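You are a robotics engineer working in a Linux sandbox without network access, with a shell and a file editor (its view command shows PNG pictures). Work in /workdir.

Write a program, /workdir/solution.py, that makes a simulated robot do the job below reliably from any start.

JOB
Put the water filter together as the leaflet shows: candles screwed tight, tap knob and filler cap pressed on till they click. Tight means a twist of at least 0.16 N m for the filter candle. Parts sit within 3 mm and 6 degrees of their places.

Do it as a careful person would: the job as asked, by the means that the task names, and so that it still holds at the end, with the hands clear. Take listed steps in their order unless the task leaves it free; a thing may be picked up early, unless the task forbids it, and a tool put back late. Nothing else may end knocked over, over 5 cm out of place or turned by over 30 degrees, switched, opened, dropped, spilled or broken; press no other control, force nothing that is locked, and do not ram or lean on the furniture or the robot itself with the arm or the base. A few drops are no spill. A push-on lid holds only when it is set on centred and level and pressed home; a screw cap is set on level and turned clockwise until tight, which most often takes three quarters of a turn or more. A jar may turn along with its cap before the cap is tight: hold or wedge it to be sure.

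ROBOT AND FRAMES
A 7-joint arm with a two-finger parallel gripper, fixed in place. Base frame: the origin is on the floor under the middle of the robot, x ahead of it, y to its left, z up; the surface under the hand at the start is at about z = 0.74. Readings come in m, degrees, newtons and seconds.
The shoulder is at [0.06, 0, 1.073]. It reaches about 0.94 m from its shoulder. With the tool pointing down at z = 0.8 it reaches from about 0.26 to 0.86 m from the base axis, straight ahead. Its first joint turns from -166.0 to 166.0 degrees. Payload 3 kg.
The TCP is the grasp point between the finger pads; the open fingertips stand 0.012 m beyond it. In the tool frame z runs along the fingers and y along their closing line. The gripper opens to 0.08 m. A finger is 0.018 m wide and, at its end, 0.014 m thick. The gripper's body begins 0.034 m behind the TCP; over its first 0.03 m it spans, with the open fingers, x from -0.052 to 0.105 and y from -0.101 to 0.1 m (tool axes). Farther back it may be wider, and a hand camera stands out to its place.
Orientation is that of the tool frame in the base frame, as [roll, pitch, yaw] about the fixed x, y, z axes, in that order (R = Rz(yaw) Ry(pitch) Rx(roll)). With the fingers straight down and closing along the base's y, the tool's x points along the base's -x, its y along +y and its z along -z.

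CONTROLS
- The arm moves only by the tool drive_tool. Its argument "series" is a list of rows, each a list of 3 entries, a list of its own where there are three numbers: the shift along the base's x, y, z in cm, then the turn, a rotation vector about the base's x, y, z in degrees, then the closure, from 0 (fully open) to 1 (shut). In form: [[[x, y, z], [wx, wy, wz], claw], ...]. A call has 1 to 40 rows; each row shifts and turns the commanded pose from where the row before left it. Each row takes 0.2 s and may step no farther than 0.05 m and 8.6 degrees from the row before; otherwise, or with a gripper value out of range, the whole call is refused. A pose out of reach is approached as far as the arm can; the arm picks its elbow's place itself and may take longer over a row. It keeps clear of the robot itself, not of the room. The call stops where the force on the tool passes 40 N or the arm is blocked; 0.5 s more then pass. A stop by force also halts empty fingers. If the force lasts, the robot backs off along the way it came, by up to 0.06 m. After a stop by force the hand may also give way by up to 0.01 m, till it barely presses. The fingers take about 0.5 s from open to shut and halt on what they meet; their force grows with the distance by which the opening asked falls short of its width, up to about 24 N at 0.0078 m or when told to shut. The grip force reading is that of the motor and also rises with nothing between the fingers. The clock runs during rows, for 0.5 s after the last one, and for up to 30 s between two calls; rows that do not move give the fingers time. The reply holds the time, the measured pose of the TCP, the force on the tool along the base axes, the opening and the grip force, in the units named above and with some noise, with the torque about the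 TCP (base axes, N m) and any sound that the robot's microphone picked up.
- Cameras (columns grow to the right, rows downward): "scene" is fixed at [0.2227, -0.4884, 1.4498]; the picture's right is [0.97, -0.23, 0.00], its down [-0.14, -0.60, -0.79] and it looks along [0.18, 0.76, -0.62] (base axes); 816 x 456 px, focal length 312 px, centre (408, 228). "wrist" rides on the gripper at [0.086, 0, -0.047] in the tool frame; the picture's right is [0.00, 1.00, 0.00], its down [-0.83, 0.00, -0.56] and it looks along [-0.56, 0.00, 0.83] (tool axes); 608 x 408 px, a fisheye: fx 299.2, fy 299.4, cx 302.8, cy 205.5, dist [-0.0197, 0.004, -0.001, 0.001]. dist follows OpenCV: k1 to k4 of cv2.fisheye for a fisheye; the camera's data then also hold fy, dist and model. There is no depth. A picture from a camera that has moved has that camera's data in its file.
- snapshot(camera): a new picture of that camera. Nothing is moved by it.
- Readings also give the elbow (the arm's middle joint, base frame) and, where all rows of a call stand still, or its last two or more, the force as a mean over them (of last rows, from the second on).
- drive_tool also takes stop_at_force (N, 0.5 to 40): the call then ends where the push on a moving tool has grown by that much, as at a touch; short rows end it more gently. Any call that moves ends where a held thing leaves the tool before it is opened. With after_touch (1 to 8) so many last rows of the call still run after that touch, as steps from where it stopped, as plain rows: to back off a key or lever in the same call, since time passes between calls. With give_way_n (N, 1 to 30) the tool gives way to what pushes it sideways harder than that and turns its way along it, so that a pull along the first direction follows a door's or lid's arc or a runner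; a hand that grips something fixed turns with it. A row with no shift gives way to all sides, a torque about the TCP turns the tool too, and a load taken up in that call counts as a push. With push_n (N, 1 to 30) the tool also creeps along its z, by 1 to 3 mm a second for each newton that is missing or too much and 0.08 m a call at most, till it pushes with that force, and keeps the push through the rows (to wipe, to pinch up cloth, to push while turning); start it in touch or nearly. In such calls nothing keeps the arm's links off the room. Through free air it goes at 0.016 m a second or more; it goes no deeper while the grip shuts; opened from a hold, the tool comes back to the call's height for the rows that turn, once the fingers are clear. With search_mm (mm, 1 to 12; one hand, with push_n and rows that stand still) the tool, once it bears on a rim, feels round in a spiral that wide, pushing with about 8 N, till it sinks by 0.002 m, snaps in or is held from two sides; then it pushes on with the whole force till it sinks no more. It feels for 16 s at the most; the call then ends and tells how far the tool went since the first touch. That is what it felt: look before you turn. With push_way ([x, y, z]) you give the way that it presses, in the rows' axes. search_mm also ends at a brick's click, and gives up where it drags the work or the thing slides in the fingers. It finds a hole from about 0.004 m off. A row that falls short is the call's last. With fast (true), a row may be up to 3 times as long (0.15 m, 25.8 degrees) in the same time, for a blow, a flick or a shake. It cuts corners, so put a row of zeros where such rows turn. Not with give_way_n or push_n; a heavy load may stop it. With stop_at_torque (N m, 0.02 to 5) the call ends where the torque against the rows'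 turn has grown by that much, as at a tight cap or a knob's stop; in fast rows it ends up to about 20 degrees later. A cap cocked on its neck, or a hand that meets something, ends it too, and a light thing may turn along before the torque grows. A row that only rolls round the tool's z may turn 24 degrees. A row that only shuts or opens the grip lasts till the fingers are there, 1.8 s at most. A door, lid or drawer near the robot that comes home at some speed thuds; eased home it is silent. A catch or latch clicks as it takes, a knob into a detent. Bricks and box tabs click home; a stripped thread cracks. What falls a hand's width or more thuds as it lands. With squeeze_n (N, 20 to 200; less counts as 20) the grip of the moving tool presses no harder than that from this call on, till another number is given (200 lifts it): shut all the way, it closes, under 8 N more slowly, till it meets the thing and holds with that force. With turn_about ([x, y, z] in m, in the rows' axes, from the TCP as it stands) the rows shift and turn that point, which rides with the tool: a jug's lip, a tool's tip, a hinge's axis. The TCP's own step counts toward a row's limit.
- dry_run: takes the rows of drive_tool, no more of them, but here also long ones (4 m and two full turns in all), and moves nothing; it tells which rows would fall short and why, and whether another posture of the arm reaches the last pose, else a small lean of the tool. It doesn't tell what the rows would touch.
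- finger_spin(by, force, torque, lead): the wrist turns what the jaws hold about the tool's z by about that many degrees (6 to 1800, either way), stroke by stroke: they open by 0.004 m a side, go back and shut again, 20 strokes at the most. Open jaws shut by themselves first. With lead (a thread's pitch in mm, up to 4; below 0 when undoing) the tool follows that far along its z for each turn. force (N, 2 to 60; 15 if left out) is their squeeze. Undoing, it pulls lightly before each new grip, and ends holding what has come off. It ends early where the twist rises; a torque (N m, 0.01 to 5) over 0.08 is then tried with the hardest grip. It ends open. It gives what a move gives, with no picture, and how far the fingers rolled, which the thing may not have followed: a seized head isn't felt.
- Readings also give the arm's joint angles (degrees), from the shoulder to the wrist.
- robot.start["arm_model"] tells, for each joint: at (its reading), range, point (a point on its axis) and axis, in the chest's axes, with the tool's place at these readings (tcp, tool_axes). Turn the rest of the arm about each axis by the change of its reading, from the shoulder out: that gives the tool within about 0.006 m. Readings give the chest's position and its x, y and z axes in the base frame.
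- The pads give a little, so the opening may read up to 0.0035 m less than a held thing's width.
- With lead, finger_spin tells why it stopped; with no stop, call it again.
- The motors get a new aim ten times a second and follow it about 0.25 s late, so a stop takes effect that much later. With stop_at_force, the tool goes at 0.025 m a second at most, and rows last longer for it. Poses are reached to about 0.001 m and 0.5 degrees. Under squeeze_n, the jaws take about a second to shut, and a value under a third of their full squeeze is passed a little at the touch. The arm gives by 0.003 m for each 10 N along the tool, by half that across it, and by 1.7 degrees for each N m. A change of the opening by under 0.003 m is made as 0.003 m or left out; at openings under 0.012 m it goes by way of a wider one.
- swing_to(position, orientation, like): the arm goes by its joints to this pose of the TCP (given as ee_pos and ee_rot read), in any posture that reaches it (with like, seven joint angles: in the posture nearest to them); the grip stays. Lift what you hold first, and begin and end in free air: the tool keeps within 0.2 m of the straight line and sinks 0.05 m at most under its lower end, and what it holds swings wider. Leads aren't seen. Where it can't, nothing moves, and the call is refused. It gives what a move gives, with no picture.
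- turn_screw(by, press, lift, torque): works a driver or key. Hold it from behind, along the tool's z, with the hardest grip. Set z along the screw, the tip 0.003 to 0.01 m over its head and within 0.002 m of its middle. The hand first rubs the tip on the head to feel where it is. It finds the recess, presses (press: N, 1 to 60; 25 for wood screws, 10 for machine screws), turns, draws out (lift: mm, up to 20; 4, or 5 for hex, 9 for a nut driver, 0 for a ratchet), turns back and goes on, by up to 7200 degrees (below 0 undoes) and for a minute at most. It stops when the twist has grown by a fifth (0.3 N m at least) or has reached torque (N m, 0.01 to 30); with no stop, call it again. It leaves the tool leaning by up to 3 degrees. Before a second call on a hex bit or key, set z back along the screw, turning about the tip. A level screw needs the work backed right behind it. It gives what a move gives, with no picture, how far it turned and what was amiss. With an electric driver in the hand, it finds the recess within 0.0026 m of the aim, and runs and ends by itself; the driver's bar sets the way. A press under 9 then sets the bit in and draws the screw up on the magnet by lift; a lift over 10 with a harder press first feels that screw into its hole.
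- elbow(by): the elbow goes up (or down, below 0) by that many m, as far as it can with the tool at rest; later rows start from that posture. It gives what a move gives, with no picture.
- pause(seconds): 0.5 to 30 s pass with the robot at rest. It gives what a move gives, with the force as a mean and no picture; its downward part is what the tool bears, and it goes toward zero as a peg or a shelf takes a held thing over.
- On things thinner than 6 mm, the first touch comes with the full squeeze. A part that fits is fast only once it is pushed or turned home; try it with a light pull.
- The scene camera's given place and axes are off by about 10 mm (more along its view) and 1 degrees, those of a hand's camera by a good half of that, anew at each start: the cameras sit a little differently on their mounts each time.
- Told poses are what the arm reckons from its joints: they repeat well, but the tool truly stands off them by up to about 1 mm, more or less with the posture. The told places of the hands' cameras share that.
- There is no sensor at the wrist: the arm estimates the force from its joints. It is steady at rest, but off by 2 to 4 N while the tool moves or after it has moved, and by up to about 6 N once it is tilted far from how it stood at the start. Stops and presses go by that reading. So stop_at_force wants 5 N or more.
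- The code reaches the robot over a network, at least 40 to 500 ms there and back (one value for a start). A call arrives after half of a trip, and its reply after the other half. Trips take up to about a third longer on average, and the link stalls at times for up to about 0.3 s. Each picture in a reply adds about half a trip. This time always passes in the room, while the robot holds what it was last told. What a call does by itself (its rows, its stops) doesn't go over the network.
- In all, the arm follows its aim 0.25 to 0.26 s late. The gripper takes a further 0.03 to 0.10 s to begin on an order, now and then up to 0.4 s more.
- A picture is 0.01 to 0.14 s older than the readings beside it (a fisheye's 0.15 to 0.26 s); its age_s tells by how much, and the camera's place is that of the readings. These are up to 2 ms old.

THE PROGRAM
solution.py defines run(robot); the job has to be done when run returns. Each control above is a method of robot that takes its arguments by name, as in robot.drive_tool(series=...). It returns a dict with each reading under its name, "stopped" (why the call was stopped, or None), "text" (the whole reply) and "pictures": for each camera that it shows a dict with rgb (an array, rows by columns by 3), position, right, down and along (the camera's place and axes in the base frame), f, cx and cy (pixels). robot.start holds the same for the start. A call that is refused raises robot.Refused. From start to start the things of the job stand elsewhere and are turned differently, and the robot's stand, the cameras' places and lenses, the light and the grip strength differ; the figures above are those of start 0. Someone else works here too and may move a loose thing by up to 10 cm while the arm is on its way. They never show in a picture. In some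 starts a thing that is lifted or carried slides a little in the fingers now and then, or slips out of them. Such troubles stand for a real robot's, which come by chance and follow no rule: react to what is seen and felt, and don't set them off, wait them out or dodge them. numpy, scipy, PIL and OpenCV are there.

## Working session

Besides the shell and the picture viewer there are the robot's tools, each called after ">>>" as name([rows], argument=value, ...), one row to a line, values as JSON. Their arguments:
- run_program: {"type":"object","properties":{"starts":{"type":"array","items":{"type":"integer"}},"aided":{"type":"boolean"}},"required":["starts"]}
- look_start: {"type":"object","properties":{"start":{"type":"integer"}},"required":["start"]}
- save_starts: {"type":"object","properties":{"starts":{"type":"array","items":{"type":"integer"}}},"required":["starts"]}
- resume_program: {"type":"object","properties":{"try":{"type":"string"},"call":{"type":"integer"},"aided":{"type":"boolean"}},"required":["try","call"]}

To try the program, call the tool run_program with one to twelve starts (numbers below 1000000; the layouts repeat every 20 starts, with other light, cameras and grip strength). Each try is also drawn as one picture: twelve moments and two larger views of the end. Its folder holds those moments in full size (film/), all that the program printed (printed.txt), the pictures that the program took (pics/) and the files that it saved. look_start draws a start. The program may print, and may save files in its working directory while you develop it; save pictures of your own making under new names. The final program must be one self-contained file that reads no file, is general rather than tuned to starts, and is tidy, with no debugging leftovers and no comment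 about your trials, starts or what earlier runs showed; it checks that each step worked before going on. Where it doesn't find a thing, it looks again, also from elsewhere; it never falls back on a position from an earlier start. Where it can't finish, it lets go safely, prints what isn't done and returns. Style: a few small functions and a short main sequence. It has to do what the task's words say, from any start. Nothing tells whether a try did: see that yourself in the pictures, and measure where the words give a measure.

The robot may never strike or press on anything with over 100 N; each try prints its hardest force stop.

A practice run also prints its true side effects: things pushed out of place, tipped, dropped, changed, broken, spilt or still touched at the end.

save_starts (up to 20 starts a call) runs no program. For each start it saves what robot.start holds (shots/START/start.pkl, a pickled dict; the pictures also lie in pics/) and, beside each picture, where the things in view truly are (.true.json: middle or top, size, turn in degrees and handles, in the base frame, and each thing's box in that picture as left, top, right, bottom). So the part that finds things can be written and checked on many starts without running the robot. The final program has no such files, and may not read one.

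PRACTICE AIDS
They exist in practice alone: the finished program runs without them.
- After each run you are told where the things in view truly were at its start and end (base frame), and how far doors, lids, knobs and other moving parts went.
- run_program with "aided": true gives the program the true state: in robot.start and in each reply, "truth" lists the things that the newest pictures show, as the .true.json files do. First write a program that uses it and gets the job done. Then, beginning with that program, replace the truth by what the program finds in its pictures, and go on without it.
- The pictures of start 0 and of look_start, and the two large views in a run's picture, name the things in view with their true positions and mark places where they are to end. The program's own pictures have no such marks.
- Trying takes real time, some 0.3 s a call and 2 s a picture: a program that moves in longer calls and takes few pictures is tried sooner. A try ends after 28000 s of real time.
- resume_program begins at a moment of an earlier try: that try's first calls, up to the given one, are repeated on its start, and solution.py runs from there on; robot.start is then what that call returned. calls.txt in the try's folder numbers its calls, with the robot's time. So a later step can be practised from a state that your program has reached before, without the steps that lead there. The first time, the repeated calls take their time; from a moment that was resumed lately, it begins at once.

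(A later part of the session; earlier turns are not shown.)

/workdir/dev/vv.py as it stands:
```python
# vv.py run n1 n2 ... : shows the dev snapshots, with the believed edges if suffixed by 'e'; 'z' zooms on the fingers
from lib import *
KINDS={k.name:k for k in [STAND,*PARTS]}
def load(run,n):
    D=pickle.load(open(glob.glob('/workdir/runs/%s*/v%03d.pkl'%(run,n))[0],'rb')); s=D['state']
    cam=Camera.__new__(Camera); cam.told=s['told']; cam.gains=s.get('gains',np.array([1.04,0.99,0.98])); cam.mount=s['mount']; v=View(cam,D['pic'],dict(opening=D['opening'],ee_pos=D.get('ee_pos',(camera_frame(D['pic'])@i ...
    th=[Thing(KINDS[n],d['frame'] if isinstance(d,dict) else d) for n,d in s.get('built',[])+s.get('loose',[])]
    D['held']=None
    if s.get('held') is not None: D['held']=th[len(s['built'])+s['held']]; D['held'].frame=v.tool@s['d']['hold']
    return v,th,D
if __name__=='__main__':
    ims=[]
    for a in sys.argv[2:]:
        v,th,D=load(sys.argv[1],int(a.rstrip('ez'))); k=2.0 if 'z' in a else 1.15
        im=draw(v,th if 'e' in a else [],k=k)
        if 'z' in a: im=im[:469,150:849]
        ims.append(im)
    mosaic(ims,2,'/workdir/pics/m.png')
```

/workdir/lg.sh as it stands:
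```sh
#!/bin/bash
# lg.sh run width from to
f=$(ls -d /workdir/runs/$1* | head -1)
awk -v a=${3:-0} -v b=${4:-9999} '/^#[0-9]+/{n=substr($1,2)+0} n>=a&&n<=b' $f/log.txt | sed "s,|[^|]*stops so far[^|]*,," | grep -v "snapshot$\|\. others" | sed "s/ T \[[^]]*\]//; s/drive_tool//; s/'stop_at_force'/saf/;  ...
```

```bash
cd /workdir; ./lg.sh 046_start1022 200 318 347 | grep -v "saf: 6" | cut -c1-165; ./lg.sh 046_start1021 200 294 298 | cut -c1-165; cd dev; python3 vv.py 046_start1021 298e 306e 2>&1 | tail -1; cp ../pics/m.png ../pics/a.png; python3 vv.py 046_start1022 $(awk '/^#[0-9]+ snapshot/{n=substr($1,2)} /checkpoint 12/{f=1} f&&/\. base/{print n "e"; c++} c==2{exit}' ../runs/046_start1022/log.txt); python3 -c "
import cv2,numpy as np
cv2.imwrite('/workdir/pics/m.png',np.vstack([cv2.imread('/workdir/pics/a.png'),cv2.imread('/workdir/pics/m.png')]))"
```

```text
#318 {} t921 p [0.511, 0.5768, 1.0623] F [-0.1, -3.3, -2.4] o55.7 
 . load 0 5.0 px 0.00 cover m0.68 S [-4.1 -0.1 275.7] up [1.3 -0.9] yaw -0.1 H [12.8 0.7 44.7] err [-0.9 -0.1 0.9] tilt 2
 . base tank m0.77 S [-3.2 -1.4 172.] up [-0. -0.] yaw 0.4 H [42.4 2.7 144.1] err [-4.2 2.9 0.1] tilt 0
 . load 0 0.6 px 0.00 cover m0.72 S [-2.8 -1.4 250.2] up [0. -0.3] yaw 0.3 H [13. 0.7 44.5] err [-1.1 -0.4 0.4] tilt 1
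#324 {saf: 5} t931 p [0.5108, 0.5758, 1.0342] F [2.6, -2.5, -1.0] o55.7  4: FORCE
 . in [0.3 -0.7 7.1] cover m0.00 S [-2.6 -1.4 247.6] up [0.2 -0.4] yaw 0.5 H [12.9 0.6 44.7] err [-0.9 -0.6 0.8] tilt 2
#325 {} t933 p [0.5109, 0.5771, 1.0617] F [2.8, -2.2, -2.3] o55.7 
 . load 0 2.5 px 0.00 cover m0.68 S [-3.6 -0.2 275.3] up [0.5 -0.9] yaw 0.3 H [12.1 0.7 44.7] err [-0.8 -0.3 0.5] tilt 1
 . base tank m0.75 S [-3.2 -1.2 172.] up [-0. -0.] yaw 0.3 H [37.6 3.5 144.8] err [-4.1 3.1 0.1] tilt 0
 . load 0 0.2 px 0.00 cover m0.69 S [-2.1 -1.3 250.6] up [0.2 0.] yaw 0.2 H [12.1 0.7 44.7] err [-0.3 -0.8 0.8] tilt 0
#330 {saf: 5} t941 p [0.5117, 0.5756, 1.0339] F [2.6, -2.8, 1.2] o55.7  4: FORCE
 . in [0.1 -0.4 7.] cover m0.00 S [-1.8 -1.5 247.5] up [0.4 0.1] yaw 0.3 H [12.1 0.6 44.7] err [-1.2 -1.1 0.7] tilt 1
#331 {} t943 p [0.5121, 0.5772, 1.0616] F [2.6, -3.3, -2.0] o55.7 
 . load 0 1.7 px 0.00 cover m0.69 S [-2.7 0.6 275.2] up [0.4 -0.7] yaw 0.4 H [11.4 0.7 44.9] err [-0.6 -0.3 0.4] tilt 1
 . base tank m0.75 S [-3.2 -1. 172.] up [-0. -0.] yaw 0.4 H [34.7 4.6 145.4] err [-4. 3.2 0.1] tilt 0
 . load 0 1.7 px 0.00 cover m0.70 S [-5.2 -0.9 250.4] up [0.8 -0.5] yaw 0.3 H [11.5 0.7 44.9] err [-1.3 -0.6 0.6] tilt 1
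#336 {saf: 5} t950 p [0.5099, 0.5778, 1.0339] F [0.5, -2.0, 1.2] o55.7  4: FORCE
 . in [0. -0.1 7.] cover m0.00 S [-4.5 -1.1 247.5] up [0.2 0.] yaw 0.2 H [12.1 0.6 44.7] err [-0.9 -1. 0.7] tilt 2
#337 {} t952 p [0.5098, 0.5787, 1.0618] F [1.1, -2.4, -0.5] o55.7 
 . load 0 2.0 px -0.09 cover m0.72 S [-5.4 -0.1 275.5] up [0.7 -0.8] yaw 0.6 H [11.5 0.7 44.8] err [-0.9 -0. 0.7] tilt 1
 . base tank m0.77 S [-3.1 -0.9 172.] up [-0. -0.] yaw 0.4 H [36.7 1.9 145.2] err [-3.9 3.2 0.1] tilt 0
 . load 0 2.2 px 0.00 cover m0.70 S [-3.7 1. 250.3] up [0.9 -0.8] yaw 0.6 H [11.3 0.7 44.9] err [-0.9 -0.4 0.5] tilt 1
 . load 0 0.1 px 0.00 cover m0.70 S [-3.3 0.2 250.9] up [0.5 0.2] yaw 0.1 H [11.3 0.7 44.9] err [-1. -0.9 1.1] tilt 0
 . load 0 1.2 px 0.00 cover m0.75 S [279.9 100.5 30.9] up [0.2 0.1] yaw -11.2 H [19.7 0.4 43.7] err [-0.7 -0.2 -1.6] tilt 0
#295 {} t882 p [0.5143, 0.5721, 1.0619] F [-0.6, -0.3, 0.3] o55.5 
#296 swing_to {} t884 p [0.5153, 0.5731, 1.1227] F [0.8, -0.8, 0.0] o55.5 
#297 {} t886 p [0.5144, 0.5724, 1.0612] F [1.1, -3.0, 0.0] o55.5 
 . load 0 0.7 px 0.00 cover m0.66 S [-0.8 -0.5 274.8] up [-0.2 0.3] yaw 0.4 H [19.9 0.4 43.6] err [-0.6 0.2 -1.6] tilt 0
 . base tank m0.30 S [-0.5 0.4 172.] up [-0. -0.] yaw 0.8 H [61.3 0.7 137.7] err [-0.8 0.5 -1.5] tilt 0
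```

View /workdir/pics/m.png

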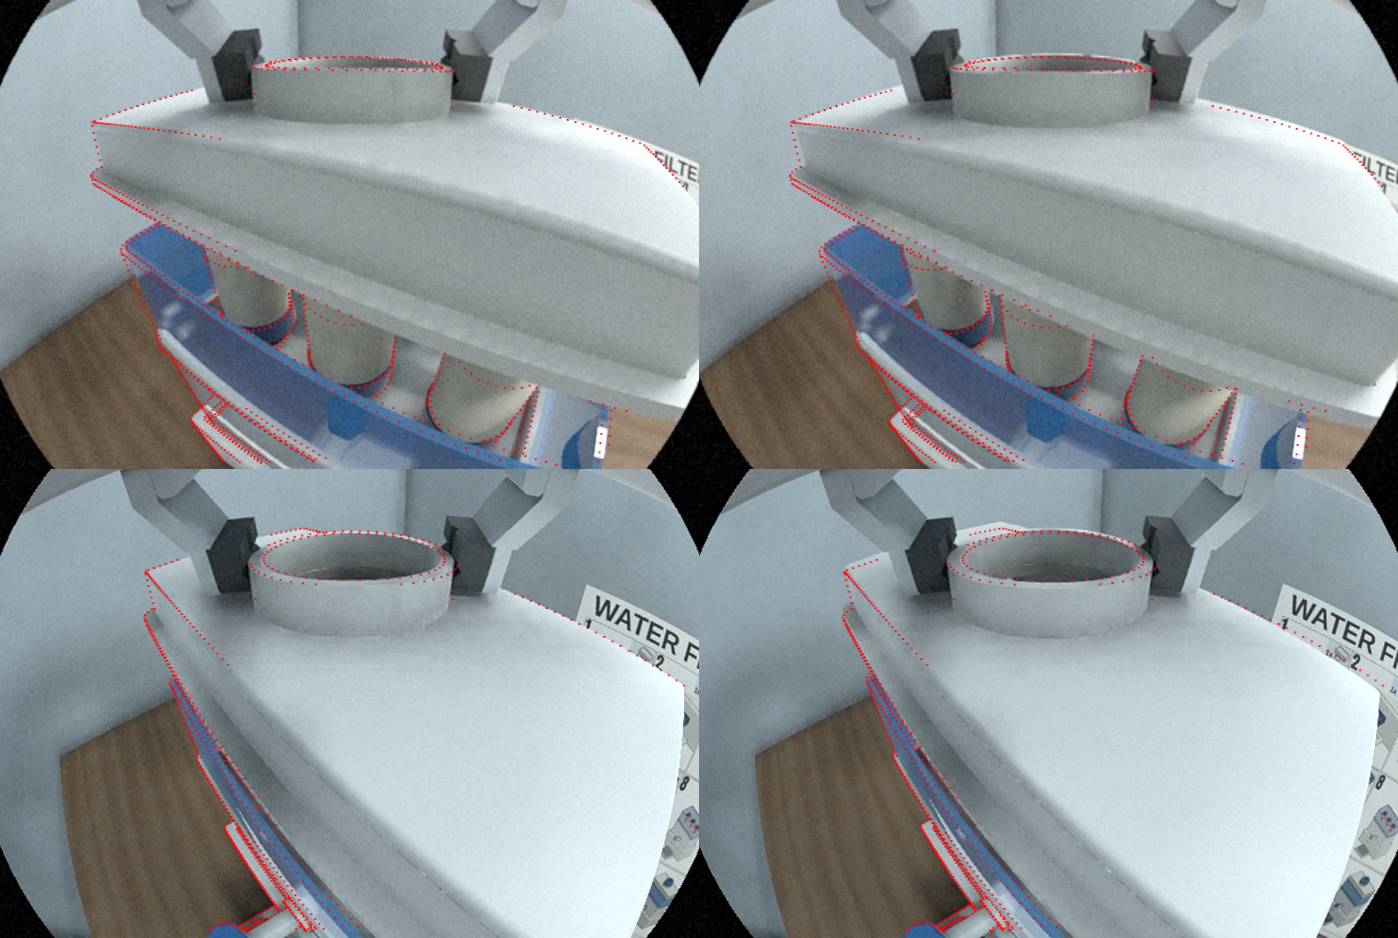

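```bash
cd /workdir; cat build.sh; wc -l src/*.py; cat src/c_arm.py
```

```text
#!/bin/bash
# ./build.sh        final program;   ./build.sh dev "cfg lines"   with the development harness
cd /workdir
if [ "$1" = dev ]; then cat src/*.py dev/debug.py > solution.py; echo -e "$2" > dev/cfg.py
else cat src/*.py | grep -v '^ *note(' > solution.py; fi
python3 -m py_compile solution.py; rm -rf __pycache__
  252 src/a_shapes.py
  378 src/b_sight.py
  133 src/c_arm.py
  254 src/d_plan.py
  416 src/e_job.py
   24 src/f_main.py
 1457 total


# ---------------------------------------------------------------- the arm

SHOULDER = np.array([0.06, 0, 1.073])
STRETCH = 0.711
STROKE = 0.08


def facing(place, heading, lean=0):
    """A tool pose, fingers down, whose camera looks towards `heading`; `lean` tips the fingers that way."""
    return pose(place) @ spin(Z, heading) @ spin(Y, 180 - lean)


def wrist_turn(tool):
    """The tool's heading from straight outward, counted the way the last joint gets there."""
    return (bearing(-tool[:3, 0]) - bearing(tool[:3, 3] - SHOULDER) + 135) % 360 - 135


def wrist_frame(tool):
    """The wrist's frame with the elbow up: x runs to the tool's axis, y along the housing that stands out sideways."""
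    frame, flange = tool @ spin(X, 180), tool[:3, 3] - 0.207 * tool[:3, 2]
    return pose(flange - tool[:3, 3]) @ frame @ spin(Z, bearing((flange - SHOULDER) @ frame[:3, :3])) @ shift(-88)


def stretch(tool):
    return norm(wrist_frame(tool)[:3, 3] - SHOULDER)


def reachable(tool):
    return stretch(tool) <= STRETCH and -90 < wrist_turn(tool) < 180


def within_reach(tool, limit=STRETCH):
    while stretch(tool) > limit:
        tool = nudged(tool, 2 * MM * unit((SHOULDER - tool[:3, 3]) * [1, 1, 0]))
    return tool


def leg(start, goal, speed):
    """Poses from start to goal, eased at both ends, a row apart."""
    move = goal[:3, 3] - start[:3, 3]
    swing = (bearing(goal[:3, 3] - SHOULDER) - bearing(start[:3, 3] - SHOULDER) + 180) % 360 - 180
    swing += wrist_turn(goal) - wrist_turn(start)
    tip = turn_between(start @ spin(Z, -swing), goal)
    count = int(np.ceil(max(norm(move) / (0.2 * speed), (abs(swing) + norm(tip)) / 7.5, 0.01)))
    pace = np.minimum(np.minimum(np.arange(count + 2) + 1, np.arange(count + 2)[::-1] + 1), 2.0) if count > 1 else np.ones(1)
    shares = np.cumsum(pace) / pace.sum()
    return [nudged(start @ spin(Z, -swing * s), move * s, tip * s) for s in shares]


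class Arm:
    """Keeps the commanded pose and the latest readings, and turns poses into rows."""

    def __init__(self, robot):
        self.robot, self.reading, self.closure, self.clicked = robot, robot.start, 0.0, False
        self.aim = self.tool

    @property
    def tool(self):
        frame = pose(self.reading["ee_pos"])
        frame[:3, :3] = Rotation.from_euler("xyz", self.reading["ee_rot"], degrees=True).as_matrix()
        return frame

    @property
    def opening(self):
        return self.reading["opening"]

    @property
    def holds(self):
        """Whether something keeps the fingers wider than they were told to be."""
        return self.opening > STROKE * (1 - self.closure) + 0.5 * MM and "left the tool" not in str(self.reading.get("stopped"))

    def follow(self, poses, **options):
        """Drives through the poses; tells why it was stopped, or None."""
        for first in range(0, len(poses), 40):
            chain = [self.aim, *poses[first:first + 40]]
            series = [[((b - a)[:3, 3] * 100).tolist(), turn_between(a, b).tolist(), self.closure]
                      for a, b in zip(chain, chain[1:])]
            self.reading = self.robot.drive_tool(series=series, **options)
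            self.aim = chain[-1]
            self.clicked |= bool(re.search("snap|click", str(self.reading.get("heard"))))
            if "out of reach" in self.reading["text"]:
                self.aim = self.tool
                return "out of reach"
            if self.reading["stopped"]:
                way = unit((chain[-1] - chain[0])[:3, 3])
                aim = nudged(chain[-1], way * (way @ (self.tool - chain[-1])[:3, 3]))
                self.aim = aim if norm((aim - self.tool)[:3]) < 0.02 and norm((aim - self.tool)[:3, 3]) < 3 * MM else self.tool
                break
        return self.reading["stopped"]

    def move(self, *goals, speed=0.2, **options):
        poses = [within_reach(step, STRETCH + 5 * MM) for a, b in zip([self.aim, *goals], goals) for step in leg(a, b, speed)]
        return self.follow(poses + poses[-1:] * 2, **options)

    def rise(self, height, speed=0.1):
        return self.move(within_reach(nudged(self.aim, Z * height)), speed=speed)

    def creep(self, goal, force=6, share=1.0, lift=0.0):
        """Goes slowly, by the way of `lift` above it, a share of the way from the measured pose to the goal; stops at a touch."""
        aim = nudged(self.aim, share * (goal - self.tool)[:3, 3], share * turn_between(self.tool, goal))
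        return self.move(nudged(aim, Z * lift), aim, speed=0.025, stop_at_force=force)

    def align(self, goal, tolerance):
        """Comes down to the goal, and again from just above while the joints' friction leaves it off; tells if it got near."""
        stopped = self.creep(goal)
        for _ in range(6):
            if stopped or norm((goal - self.tool)[:3, 3] * [1, 1, 0.6]) < tolerance:
                break
            stopped = self.creep(goal, share=0.7, lift=0.008)
        return norm((goal - self.tool)[:3, 3]) < 2.5 * MM

    def jaws(self, opening):
        self.closure = 1 - min(opening / STROKE, 1)
        for _ in range(3):
            if not self.follow([self.aim] * 3):
                break

    def take(self, reading):
        self.reading = reading
        self.aim = self.tool

    def cross(self, *goals):
        """Moves through free air; an elbow that has drifted sideways on the way is then swung back up, a little higher."""
        stopped = self.move(*goals)
        joints, above = self.reading["joint angles"], within_reach(nudged(goals[-1], Z * 0.06))
        if abs(joints[2]) > 27 and not stopped:
            like = [bearing(above[:3, 3] - SHOULDER), 20, 0, joints[3], 0, joints[5], -wrist_turn(above)]
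            angles = Rotation.from_matrix(above[:3, :3]).as_euler("xyz", degrees=True)
            with contextlib.suppress(self.robot.Refused):
                self.take(self.robot.swing_to(position=above[:3, 3].tolist(), orientation=angles.tolist(), like=like))
                self.move(goals[-1])
```

```bash
cd /workdir; cat src/e_job.py
```

```text
# ---------------------------------------------------------------- the robot at the bench

class Job:
    """The arm with its camera, what's known of the bench, and the part in the hand."""

    def __init__(self, robot):
        self.robot, self.arm = robot, Arm(robot)
        self.camera = Camera(self.arm.tool, robot.start["pictures"]["wrist"])
        self.home, self.site, self.bench = self.arm.tool, None, None
        self.held = self.hold = self.taken_from = None

    def look(self):
        return View(self.camera, self.robot.snapshot(camera="wrist")["pictures"]["wrist"], self.arm.reading)

    def boxes(self):
        """The hand and its load, as boxes in the tool frame."""
        boxes = hand_boxes(max(self.arm.opening, STROKE * (1 - self.arm.closure)))
        if self.held:
            load = carry(self.hold, self.held.kind.cloud)
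            boxes = np.vstack([boxes, [[load.min(0), load.max(0)]]])
        return boxes

    def safe_height(self):
        """The tool's height at which hand and load pass over any loose part, wherever that has been put."""
        tallest = max((thing.kind.box[1, 2] for thing in self.bench.loose if thing is not self.held), default=0)
        return self.site[2, 3] + tallest + self.boxes()[:, 1, 2].max() + 0.015

    def travel(self, goal):
        """Goes to the pose, over all that's in the way. On a short way a flat part is kept too low to turn over if it falls."""
        start, boxes, way = self.arm.aim, self.boxes(), norm((goal - self.arm.aim)[:2, 3])
        room, low = self.bench.room([self.held], start, goal), self.held and self.held.kind in (DISH, GRID) and way < 0.22
        lowest = max(start[2, 3], goal[2, 3], 0 if low or way < 0.015 else self.safe_height())
        for height in lowest + np.arange(0, 0.35, 0.015):
            route = [within_reach(nudged(end, Z * (height - end[2, 3]))) for end in (start, goal)]
            if all(room.clearance(tool, boxes) > (0.006 if low else 0.02) for tool in leg(*route, 0.1)):
                break
        self.arm.cross(*route, within_reach(goal))

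    def visit(self, tool):
        """Goes with open fingers to the pose, or as far above it as keeps the hand clear."""
        self.arm.closure = 0
        while self.bench.room([], tool).clearance(within_reach(tool), hand_boxes(STROKE)) < 0.025:
            tool = nudged(tool, Z * 0.02)
        self.travel(tool)

    def look_from(self, tool):
        self.visit(tool) if self.bench else self.arm.cross(tool)
        return self.look()


# ---------------------------------------------------------------- finding what stands where

BENCH = 0.74
SURE = 0.45
SURVEY = [((-210, -40, 270), 100, 0), ((-130, -60, 250), 5, -12), ((0, -170, 290), 90, 10),
          ((140, -110, 260), 175, 0), ((230, -130, 250), 90, -12), ((220, -130, 230), 20, 12)]


def survey_poses(site, sideways=0):
    yaw = bearing(site[:3, 0])
    return [facing(carry(site, np.add(place, [sideways, 0, 0]) * MM), yaw + heading, lean) for place, heading, lean in SURVEY]


def poses_round(place):
    outward = bearing(place - SHOULDER)
    return [facing([*place[:2], BENCH + 0.19], outward + turn) @ shift(20) for turn in (-60, 30, 120)]


def find_stand(job):
    start = bearing(job.home[:3, 3] - SHOULDER)
    for ahead in start, start - 45, start + 45:
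        place = SHOULDER + 0.42 * spin(Z, ahead)[:3, 0] + 0.03 * Z
        views = [job.look_from(facing(place, ahead + turn, 10)) for turn in (-45, 0, 45)]
        area = pose([*SHOULDER[:2], BENCH], Z * (ahead - 90)) @ shift(y=550), 1.6, 0.8
        stand, found = find(STAND, views, area, [], 4 * MM)
        note("stand", stand, found)
        if found > 0.35:
            return stand
    raise Trouble("the stand isn't in sight")


def calibrate(stand, views):
    """Finds the camera's mount from where each picture alone shows the stand."""
    for span, step in (27, 3), (9, 1.5):
        rows, misses = [np.diag([0, 0, 0.1, 0, 0, 0])], [np.zeros(6)]
        for view in views:
            seen = Thing(STAND, stand.frame)
            best_of(seen, [view], [], around(seen.frame, [(axis, span, step) for axis in (X, Y, Z)]))
            fit([seen], [view], [], np.array([20, 20, 20, 0.5, 0.5, 3]), (6, 4, 3))
            weight = match(seen, [view], []) ** 2
            rows.append(weight * np.c_[np.eye(3), -view.frame[:3, :3]])
            misses.append(weight * (seen.place - stand.place))
        change = np.linalg.lstsq(np.vstack(rows), np.concatenate(misses), rcond=None)[0]
        stand.frame = nudged(stand.frame, change[:3])
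        views[0].camera.mount = views[0].camera.mount @ pose(change[3:])
        fit([stand], views, [], ON_BENCH, (6, 4, 3, 2), calibrate=True)


def survey(job):
    """Finds the stand, calibrates the camera on it, and finds every part."""
    for _ in range(3):
        job.camera.mount = job.camera.told
        stand = find_stand(job)
        views = [job.look_from(tool) for tool in survey_poses(stand.frame)]
        calibrate(stand, views)
        note("calibrated %s" % np.round([match(stand, [view], []) for view in views], 2), stand, match(stand, views, []))
        if min(match(stand, [view], []) for view in views) > 0.25:
            break
    job.site, job.bench = stand.frame, Bench([stand], [])
    missing = take_stock(job, views, PARTS)
    fit(job.bench.things, views, job.bench.things, ON_BENCH, (3, 2, 1.5, 1.5), calibrate=True)
    job.site = stand.frame
    search(job, missing)
    job.bench = Bench([stand], job.bench.loose)


def take_stock(job, views, missing):
    """Brings the bench up to date from the pictures; returns the kinds of the parts that are still missing."""
    bench, area = job.bench, (job.site @ shift(30, -20), 1.04, 0.56)
    for thing in [thing for thing in bench.loose if in_view(thing, views, bench.things)]:
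        if settle(thing, views, bench.things) < SURE:
            note("gone", thing, match(thing, views, bench.things))
            bench.loose.remove(thing)
            missing = [*missing, thing.kind]
    unseen = []
    for kind in sorted(missing, key=[STAND, *PARTS].index):
        finder = find if kind is STAND or job.taken_from is None else find_again
        thing, found = finder(kind, views, area, bench.loose if kind is STAND else bench.things)
        note("found " + kind.name, thing, found)
        if found < SURE:
            unseen.append(kind)
        elif kind is STAND:
            bench.move_filter(thing.frame)
            fit(bench.built, views, bench.things, ON_BENCH)
        else:
            bench.loose.append(thing)
    return unseen


def search(job, missing, *first_rounds):
    """Looks from one round of poses after another until no part is missing."""
    for tools in [*first_rounds, *(survey_poses(job.site, sideways) for sideways in (50, -50, 0))]:
        if missing:
            missing = take_stock(job, [job.look_from(tool) for tool in tools], missing)
    if missing:
        raise Trouble(f"no {missing[0].name} is in sight")


def at_seat(job, thing, seat):
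    """Looks for the part at its seat, where it may also lie askew; tells whether it's there."""
    things, views = job.bench.things, []
    for swing, tip in (0, 0), (40, 24 if thing.kind is WASHER else 8):
        if swing:
            job.travel(nudged(job.arm.aim, turn=Z * swing * np.sign(45 - wrist_turn(job.arm.aim))))
        views.append(job.look())
        fits = []
        for frame in around(seat, turns=[(X, tip, 8), (Y, tip, 8)]):
            thing.frame = nudged(frame, Z * (seat[2, 3] - carry(frame, thing.kind.cloud)[:, 2].min()))
            best_of(thing, views, things, around(thing.frame, [(axis, 6 if tip else 3, 1.5) for axis in (X, Y, Z)]))
            fit([thing], views, things, FREE)
            fits.append((match(thing, views, things) - tilt(thing.frame) / 100, thing.frame))
        found, thing.frame = max(fits, key=lambda result: result[0])
        off = inv(seat) @ thing.frame
        note("seated %s %.1f" % ((off[:3, 3] / MM).round(1), tilt(off)), thing, found)
        if found > 0.52 and norm(off[:3, 3]) < 3 * MM and tilt(off) < 3:
            break
    return found > 0.4 and off[2, 3] > -4 * MM


def locate(job, thing, step):
    """Finds a part that has been let go, lost or moved: at the step's seat, or else on the bench."""
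    place, seat = thing.place, job.bench.seat(step)
    if thing not in job.bench.loose:
        search(job, [STAND])
    elif thing.kind is not step.kind or norm((place - seat[:3, 3])[:2]) > 0.06 or not at_seat(job, thing, seat):
        job.bench.loose.remove(thing)
        search(job, [thing.kind], poses_round(place))


# ---------------------------------------------------------------- taking a part

class Mishap(Exception):
    """A thing isn't where it was believed to be."""


def confirm(job, thing):
    """Looks whether the loose thing is still in its place, and fits it there; returns the picture."""
    view, before = job.look(), thing.frame
    others = [other for other in job.bench.things if other is not thing]
    if uncovered(thing, view, others) < 0.4:
        return view
    found, rival = settle(thing, [view], others), find(thing.kind, [view], (before, 0.3, 0.3), others)[1]
    note("confirm rival %.2f" % rival, thing, found)
    if found < max(0.33, rival - 0.15):
        thing.frame = before
        raise Mishap(thing)
    return view


def fit_load(thing, view, things):
    """Fits the held thing as it sat, or else as it sits after sliding down or swinging between the pads."""
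    start, pinch, edges = thing.frame, view.tool @ shift(z=8), view.edges_of(thing, things)
    swivels = thing.kind is COVER  # it's held by its round neck
    doubt = np.array([1, 0.05, 1, 1, 2, 1 if swivels else 0.1])
    fit([thing], [view], things, doubt, about=pinch)
    firm, thing.frame = thing.frame, start
    best_of(thing, [view], things, around(start, [(Z, 9, 1)], [(pinch[:3, 1], 9, 1), (Z, 8 * swivels, 1)], pinch[:3, 3]))
    fit([thing], [view], things, doubt, about=pinch)
    slid = gain(view, edges, firm, thing.frame)
    if slid < 0.05:
        thing.frame = firm
    note("load %d %.1f px %.2f" % (slid >= 0.05, drift(thing, view, start), slid), thing, match(thing, [view], things))
    return match(thing, [view], things)


def track_load(job, slack=2):
    """Looks whether the held part is still there, and whether it has slid by over `slack` pixels; returns the picture."""
    thing, view, things = job.held, job.look(), job.bench.things
    kept = thing.frame = view.tool @ job.hold
    if not job.arm.holds:
        job.held = None
        raise Mishap(thing)
    if len(view.edges_of(thing, things)) > 20 and fit_load(thing, view, things) < 0.25:
        raise Mishap(thing)
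    if drift(thing, view, kept) > slack:
        job.hold = inv(view.tool) @ thing.frame
    return view


def approach(job, thing, grip):
    """Brings the open fingers round the thing, which is looked at from above and again from there."""
    hover = nudged(thing.frame @ grip.entry, Z * 0.075)
    job.travel(nudged(hover, Z * max(job.safe_height() - hover[2, 3], 0)))
    above = confirm(job, thing)
    seen = thing.frame
    for _ in range(3):
        aimed = thing.frame
        arrived = job.arm.align(aimed @ grip.entry, 1 * MM)
        near = confirm(job, thing)
        if norm((thing.frame - seen)[:3, 3]) < 3 * MM:
            fit([thing], [above, near], job.bench.things, ON_BENCH, (2, 1.5))
            note("joint", thing, match(thing, [above, near], job.bench.things))
        if arrived and norm((thing.frame - aimed)[:3, 3]) < 1.5 * MM:
            return
    if not arrived:
        raise Mishap(thing)


def pick(job, thing, grip):
    arm = job.arm
    arm.closure = 1 - grip.opening / STROKE
    approach(job, thing, grip)
    arm.jaws(grip.squeeze)
    if not arm.holds or not -4.5 * MM < arm.opening - grip.width < 3 * MM:
        arm.jaws(grip.opening)
        raise Mishap(thing)
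    miss = (inv(arm.tool) @ thing.frame @ grip.entry)[:3, 3]
    job.held, job.hold, job.taken_from = thing, pose(miss * [1, 0, 1]) @ inv(grip.tool), thing.frame
    arm.rise(0.03)
    track_load(job, slack=0)


# ---------------------------------------------------------------- putting a part in its place

FEELS = [(0, 0), (0, 0), (1.3, 0), (-1.3, 0), (0, 1.3), (0, -1.3)]


def carry_over(job, seat, height):
    """Brings the held part over the seat, turned as suits the hand; returns the seat turned that way."""
    goal = job.bench.room([job.held], seat).best_release(job.held.kind, inv(job.hold), seat)[0]
    job.travel(nudged(goal, Z * height))
    return goal @ job.hold


def release(job):
    job.arm.jaws(max(job.arm.opening + 0.006, 0.015))
    job.held = None
    job.arm.rise(0.05)


def set_down(job, spot):
    spot = carry_over(job, spot, 0.04)
    with contextlib.suppress(Mishap):
        track_load(job)
    if job.held:
        job.arm.creep(nudged(spot @ inv(job.hold), -Z * 0.003), 5)
        job.held.frame = spot
    release(job)


def line_up(job, step, offset):
    """Brings the held part over its base, to just above where it engages; returns the hand's pose for letting go."""
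    base, things, view = job.bench.base(step), job.bench.things, track_load(job)
    before = base.frame
    if uncovered(base, view, things) < 0.5 or settle(base, [view], things) < 0.35:
        base.frame = before
        fit([base], [view], things, STEADY)
        shown = [thing for thing in job.bench.built if len(view.edges_of(thing, things)) > 40]
        if shown and max(match(thing, [view], things) for thing in shown) < 0.35:
            raise Mishap(base)
    note("base", base, match(base, [view], things))
    for _ in range(3):
        goal, hold = nudged(job.bench.seat(step) @ offset @ inv(job.hold), Z * step.drop), job.hold
        job.arm.align(nudged(goal, Z * (step.rim + 0.002)), 0.4 * MM)
        track_load(job)
        if hold is job.hold:
            break
    return goal


def insert(job, step):
    """Lowers the held part into its seat. Where it catches it's pushed a little harder; off a rim it's lifted again."""
    arm, seat = job.arm, job.bench.seat(step)
    arm.clicked = False
    turn = pose(turn=turn_between(np.eye(4), inv(seat) @ carry_over(job, nudged(seat, Z * step.drop), step.rim + 0.027)))
    for feel in FEELS:
        goal = line_up(job, step, shift(*feel) @ turn)
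        for force in 5, 10:
            stopped = arm.creep(nudged(goal, -Z * (0.001 if step.drop else 0.005)), force)
            job.held.frame, left = arm.tool @ job.hold, (arm.tool - goal)[2, 3]
            note("in %s" % ((arm.tool - goal)[:3, 3] / MM).round(1), job.held, 0)
            if not stopped or left < (1.2 if step.drop else 2.5) * MM:
                return release(job)
            if left > step.rim - 2 * MM:
                break
        arm.move(nudged(goal, Z * (step.rim + 0.027)), speed=0.05)
    raise Mishap(job.bench.base(step))


def move_part(job, step):
    """Takes the step's part to its seat, or first sets aside what's in the way."""
    thing, grip, spot = job.bench.next_move(step)
    aside = spot is not None and not thing.fallen
    pick(job, thing, grip)
    insert(job, step) if spot is None else set_down(job, spot)
    confirm(job, thing) if aside else locate(job, thing, step)
    thing.aside = aside


def put_in(job, step):
    """Goes on until a picture shows the step's part in its seat, finding again whatever has moved; returns the part."""
    bench = job.bench
    for _ in range(14):
        try:
            move_part(job, step)
        except Mishap as mishap:
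            note("MISHAP", mishap.args[0], 0)
            set_down(job, job.taken_from) if job.held else job.arm.rise(0.05)
            locate(job, *mishap.args, step)
        for thing in bench.loose:
            if bench.sits(thing, step):
                bench.build_in(thing, step)
                return thing
    raise Trouble(f"the {step.kind.name} doesn't get into its seat")


# ---------------------------------------------------------------- pressing on and screwing tight

TIGHT = 0.26


def press(job, thing, tool, opening):
    """Pushes the thing down from this pose of the hand, harder at each try, until it has clicked."""
    arm = job.arm
    arm.closure = 1 - opening / STROKE
    job.travel(nudged(tool, Z * 0.015))
    arm.align(tool, 0.7 * MM)
    for force in 16, 24, 32:
        arm.creep(nudged(tool, -Z * 0.02), force)
        arm.move(nudged(arm.tool, Z * 0.0005))
        if arm.clicked:
            break
    arm.rise(0.05, 0.03)
    if not arm.clicked:
        raise Trouble(f"the {thing.kind.name} doesn't click")
    thing.frame = thing.frame @ shift(z=-2)


def press_knob(job, knob):
    """One open finger presses the knob while the hand's body keeps the light tank from tipping."""
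    tank = next(thing for thing in job.bench.built if thing.kind is LOWER)
    press(job, knob, tank.frame @ facing(np.array([0, -47, 73]) * MM, 180), STROKE)


def press_cap(job, cap):
    press(job, cap, facing(carry(cap.frame, Z * 0.045), bearing(-job.arm.tool[:3, 0])), 0)


def screw(job, candle):
    """Turns the candle down its stud until it takes the twist without turning on."""
    arm, tight = job.arm, False
    tool = job.bench.room([candle], candle.frame).best_release(CANDLE, GRIPS[CANDLE][0].tool, candle.frame)[0]
    arm.closure = 1 - 0.04 / STROKE
    job.travel(nudged(tool, Z * 0.03))
    arm.align(tool, 0.7 * MM)
    for _ in range(6):
        if not tight:
            arm.take(job.robot.finger_spin(by=1440, force=24, torque=TIGHT, lead=1.6))
            reason = arm.reading["stopped"] or ""
            slips = re.search(r"at about ([\d.]+) N m", reason)
            tight = float(slips[1]) > 0.2 if slips else "twist" in reason and arm.reading["fingers rolled"] < 30
    release(job)
    home = nudged(candle.frame, -Z * THREAD)
    if not (tight and at_seat(job, candle, home) and (candle.frame - home)[2, 3] < THREAD / 2):
        raise Trouble("a filter candle doesn't get tight")
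    candle.frame = home


def assemble(job, step):
    """Does one step of the leaflet."""
    thing = put_in(job, step)
    fasten = {KNOB: press_knob, CANDLE: screw, CAP: press_cap}.get(step.kind)
    if fasten:
        fasten(job, thing)
```

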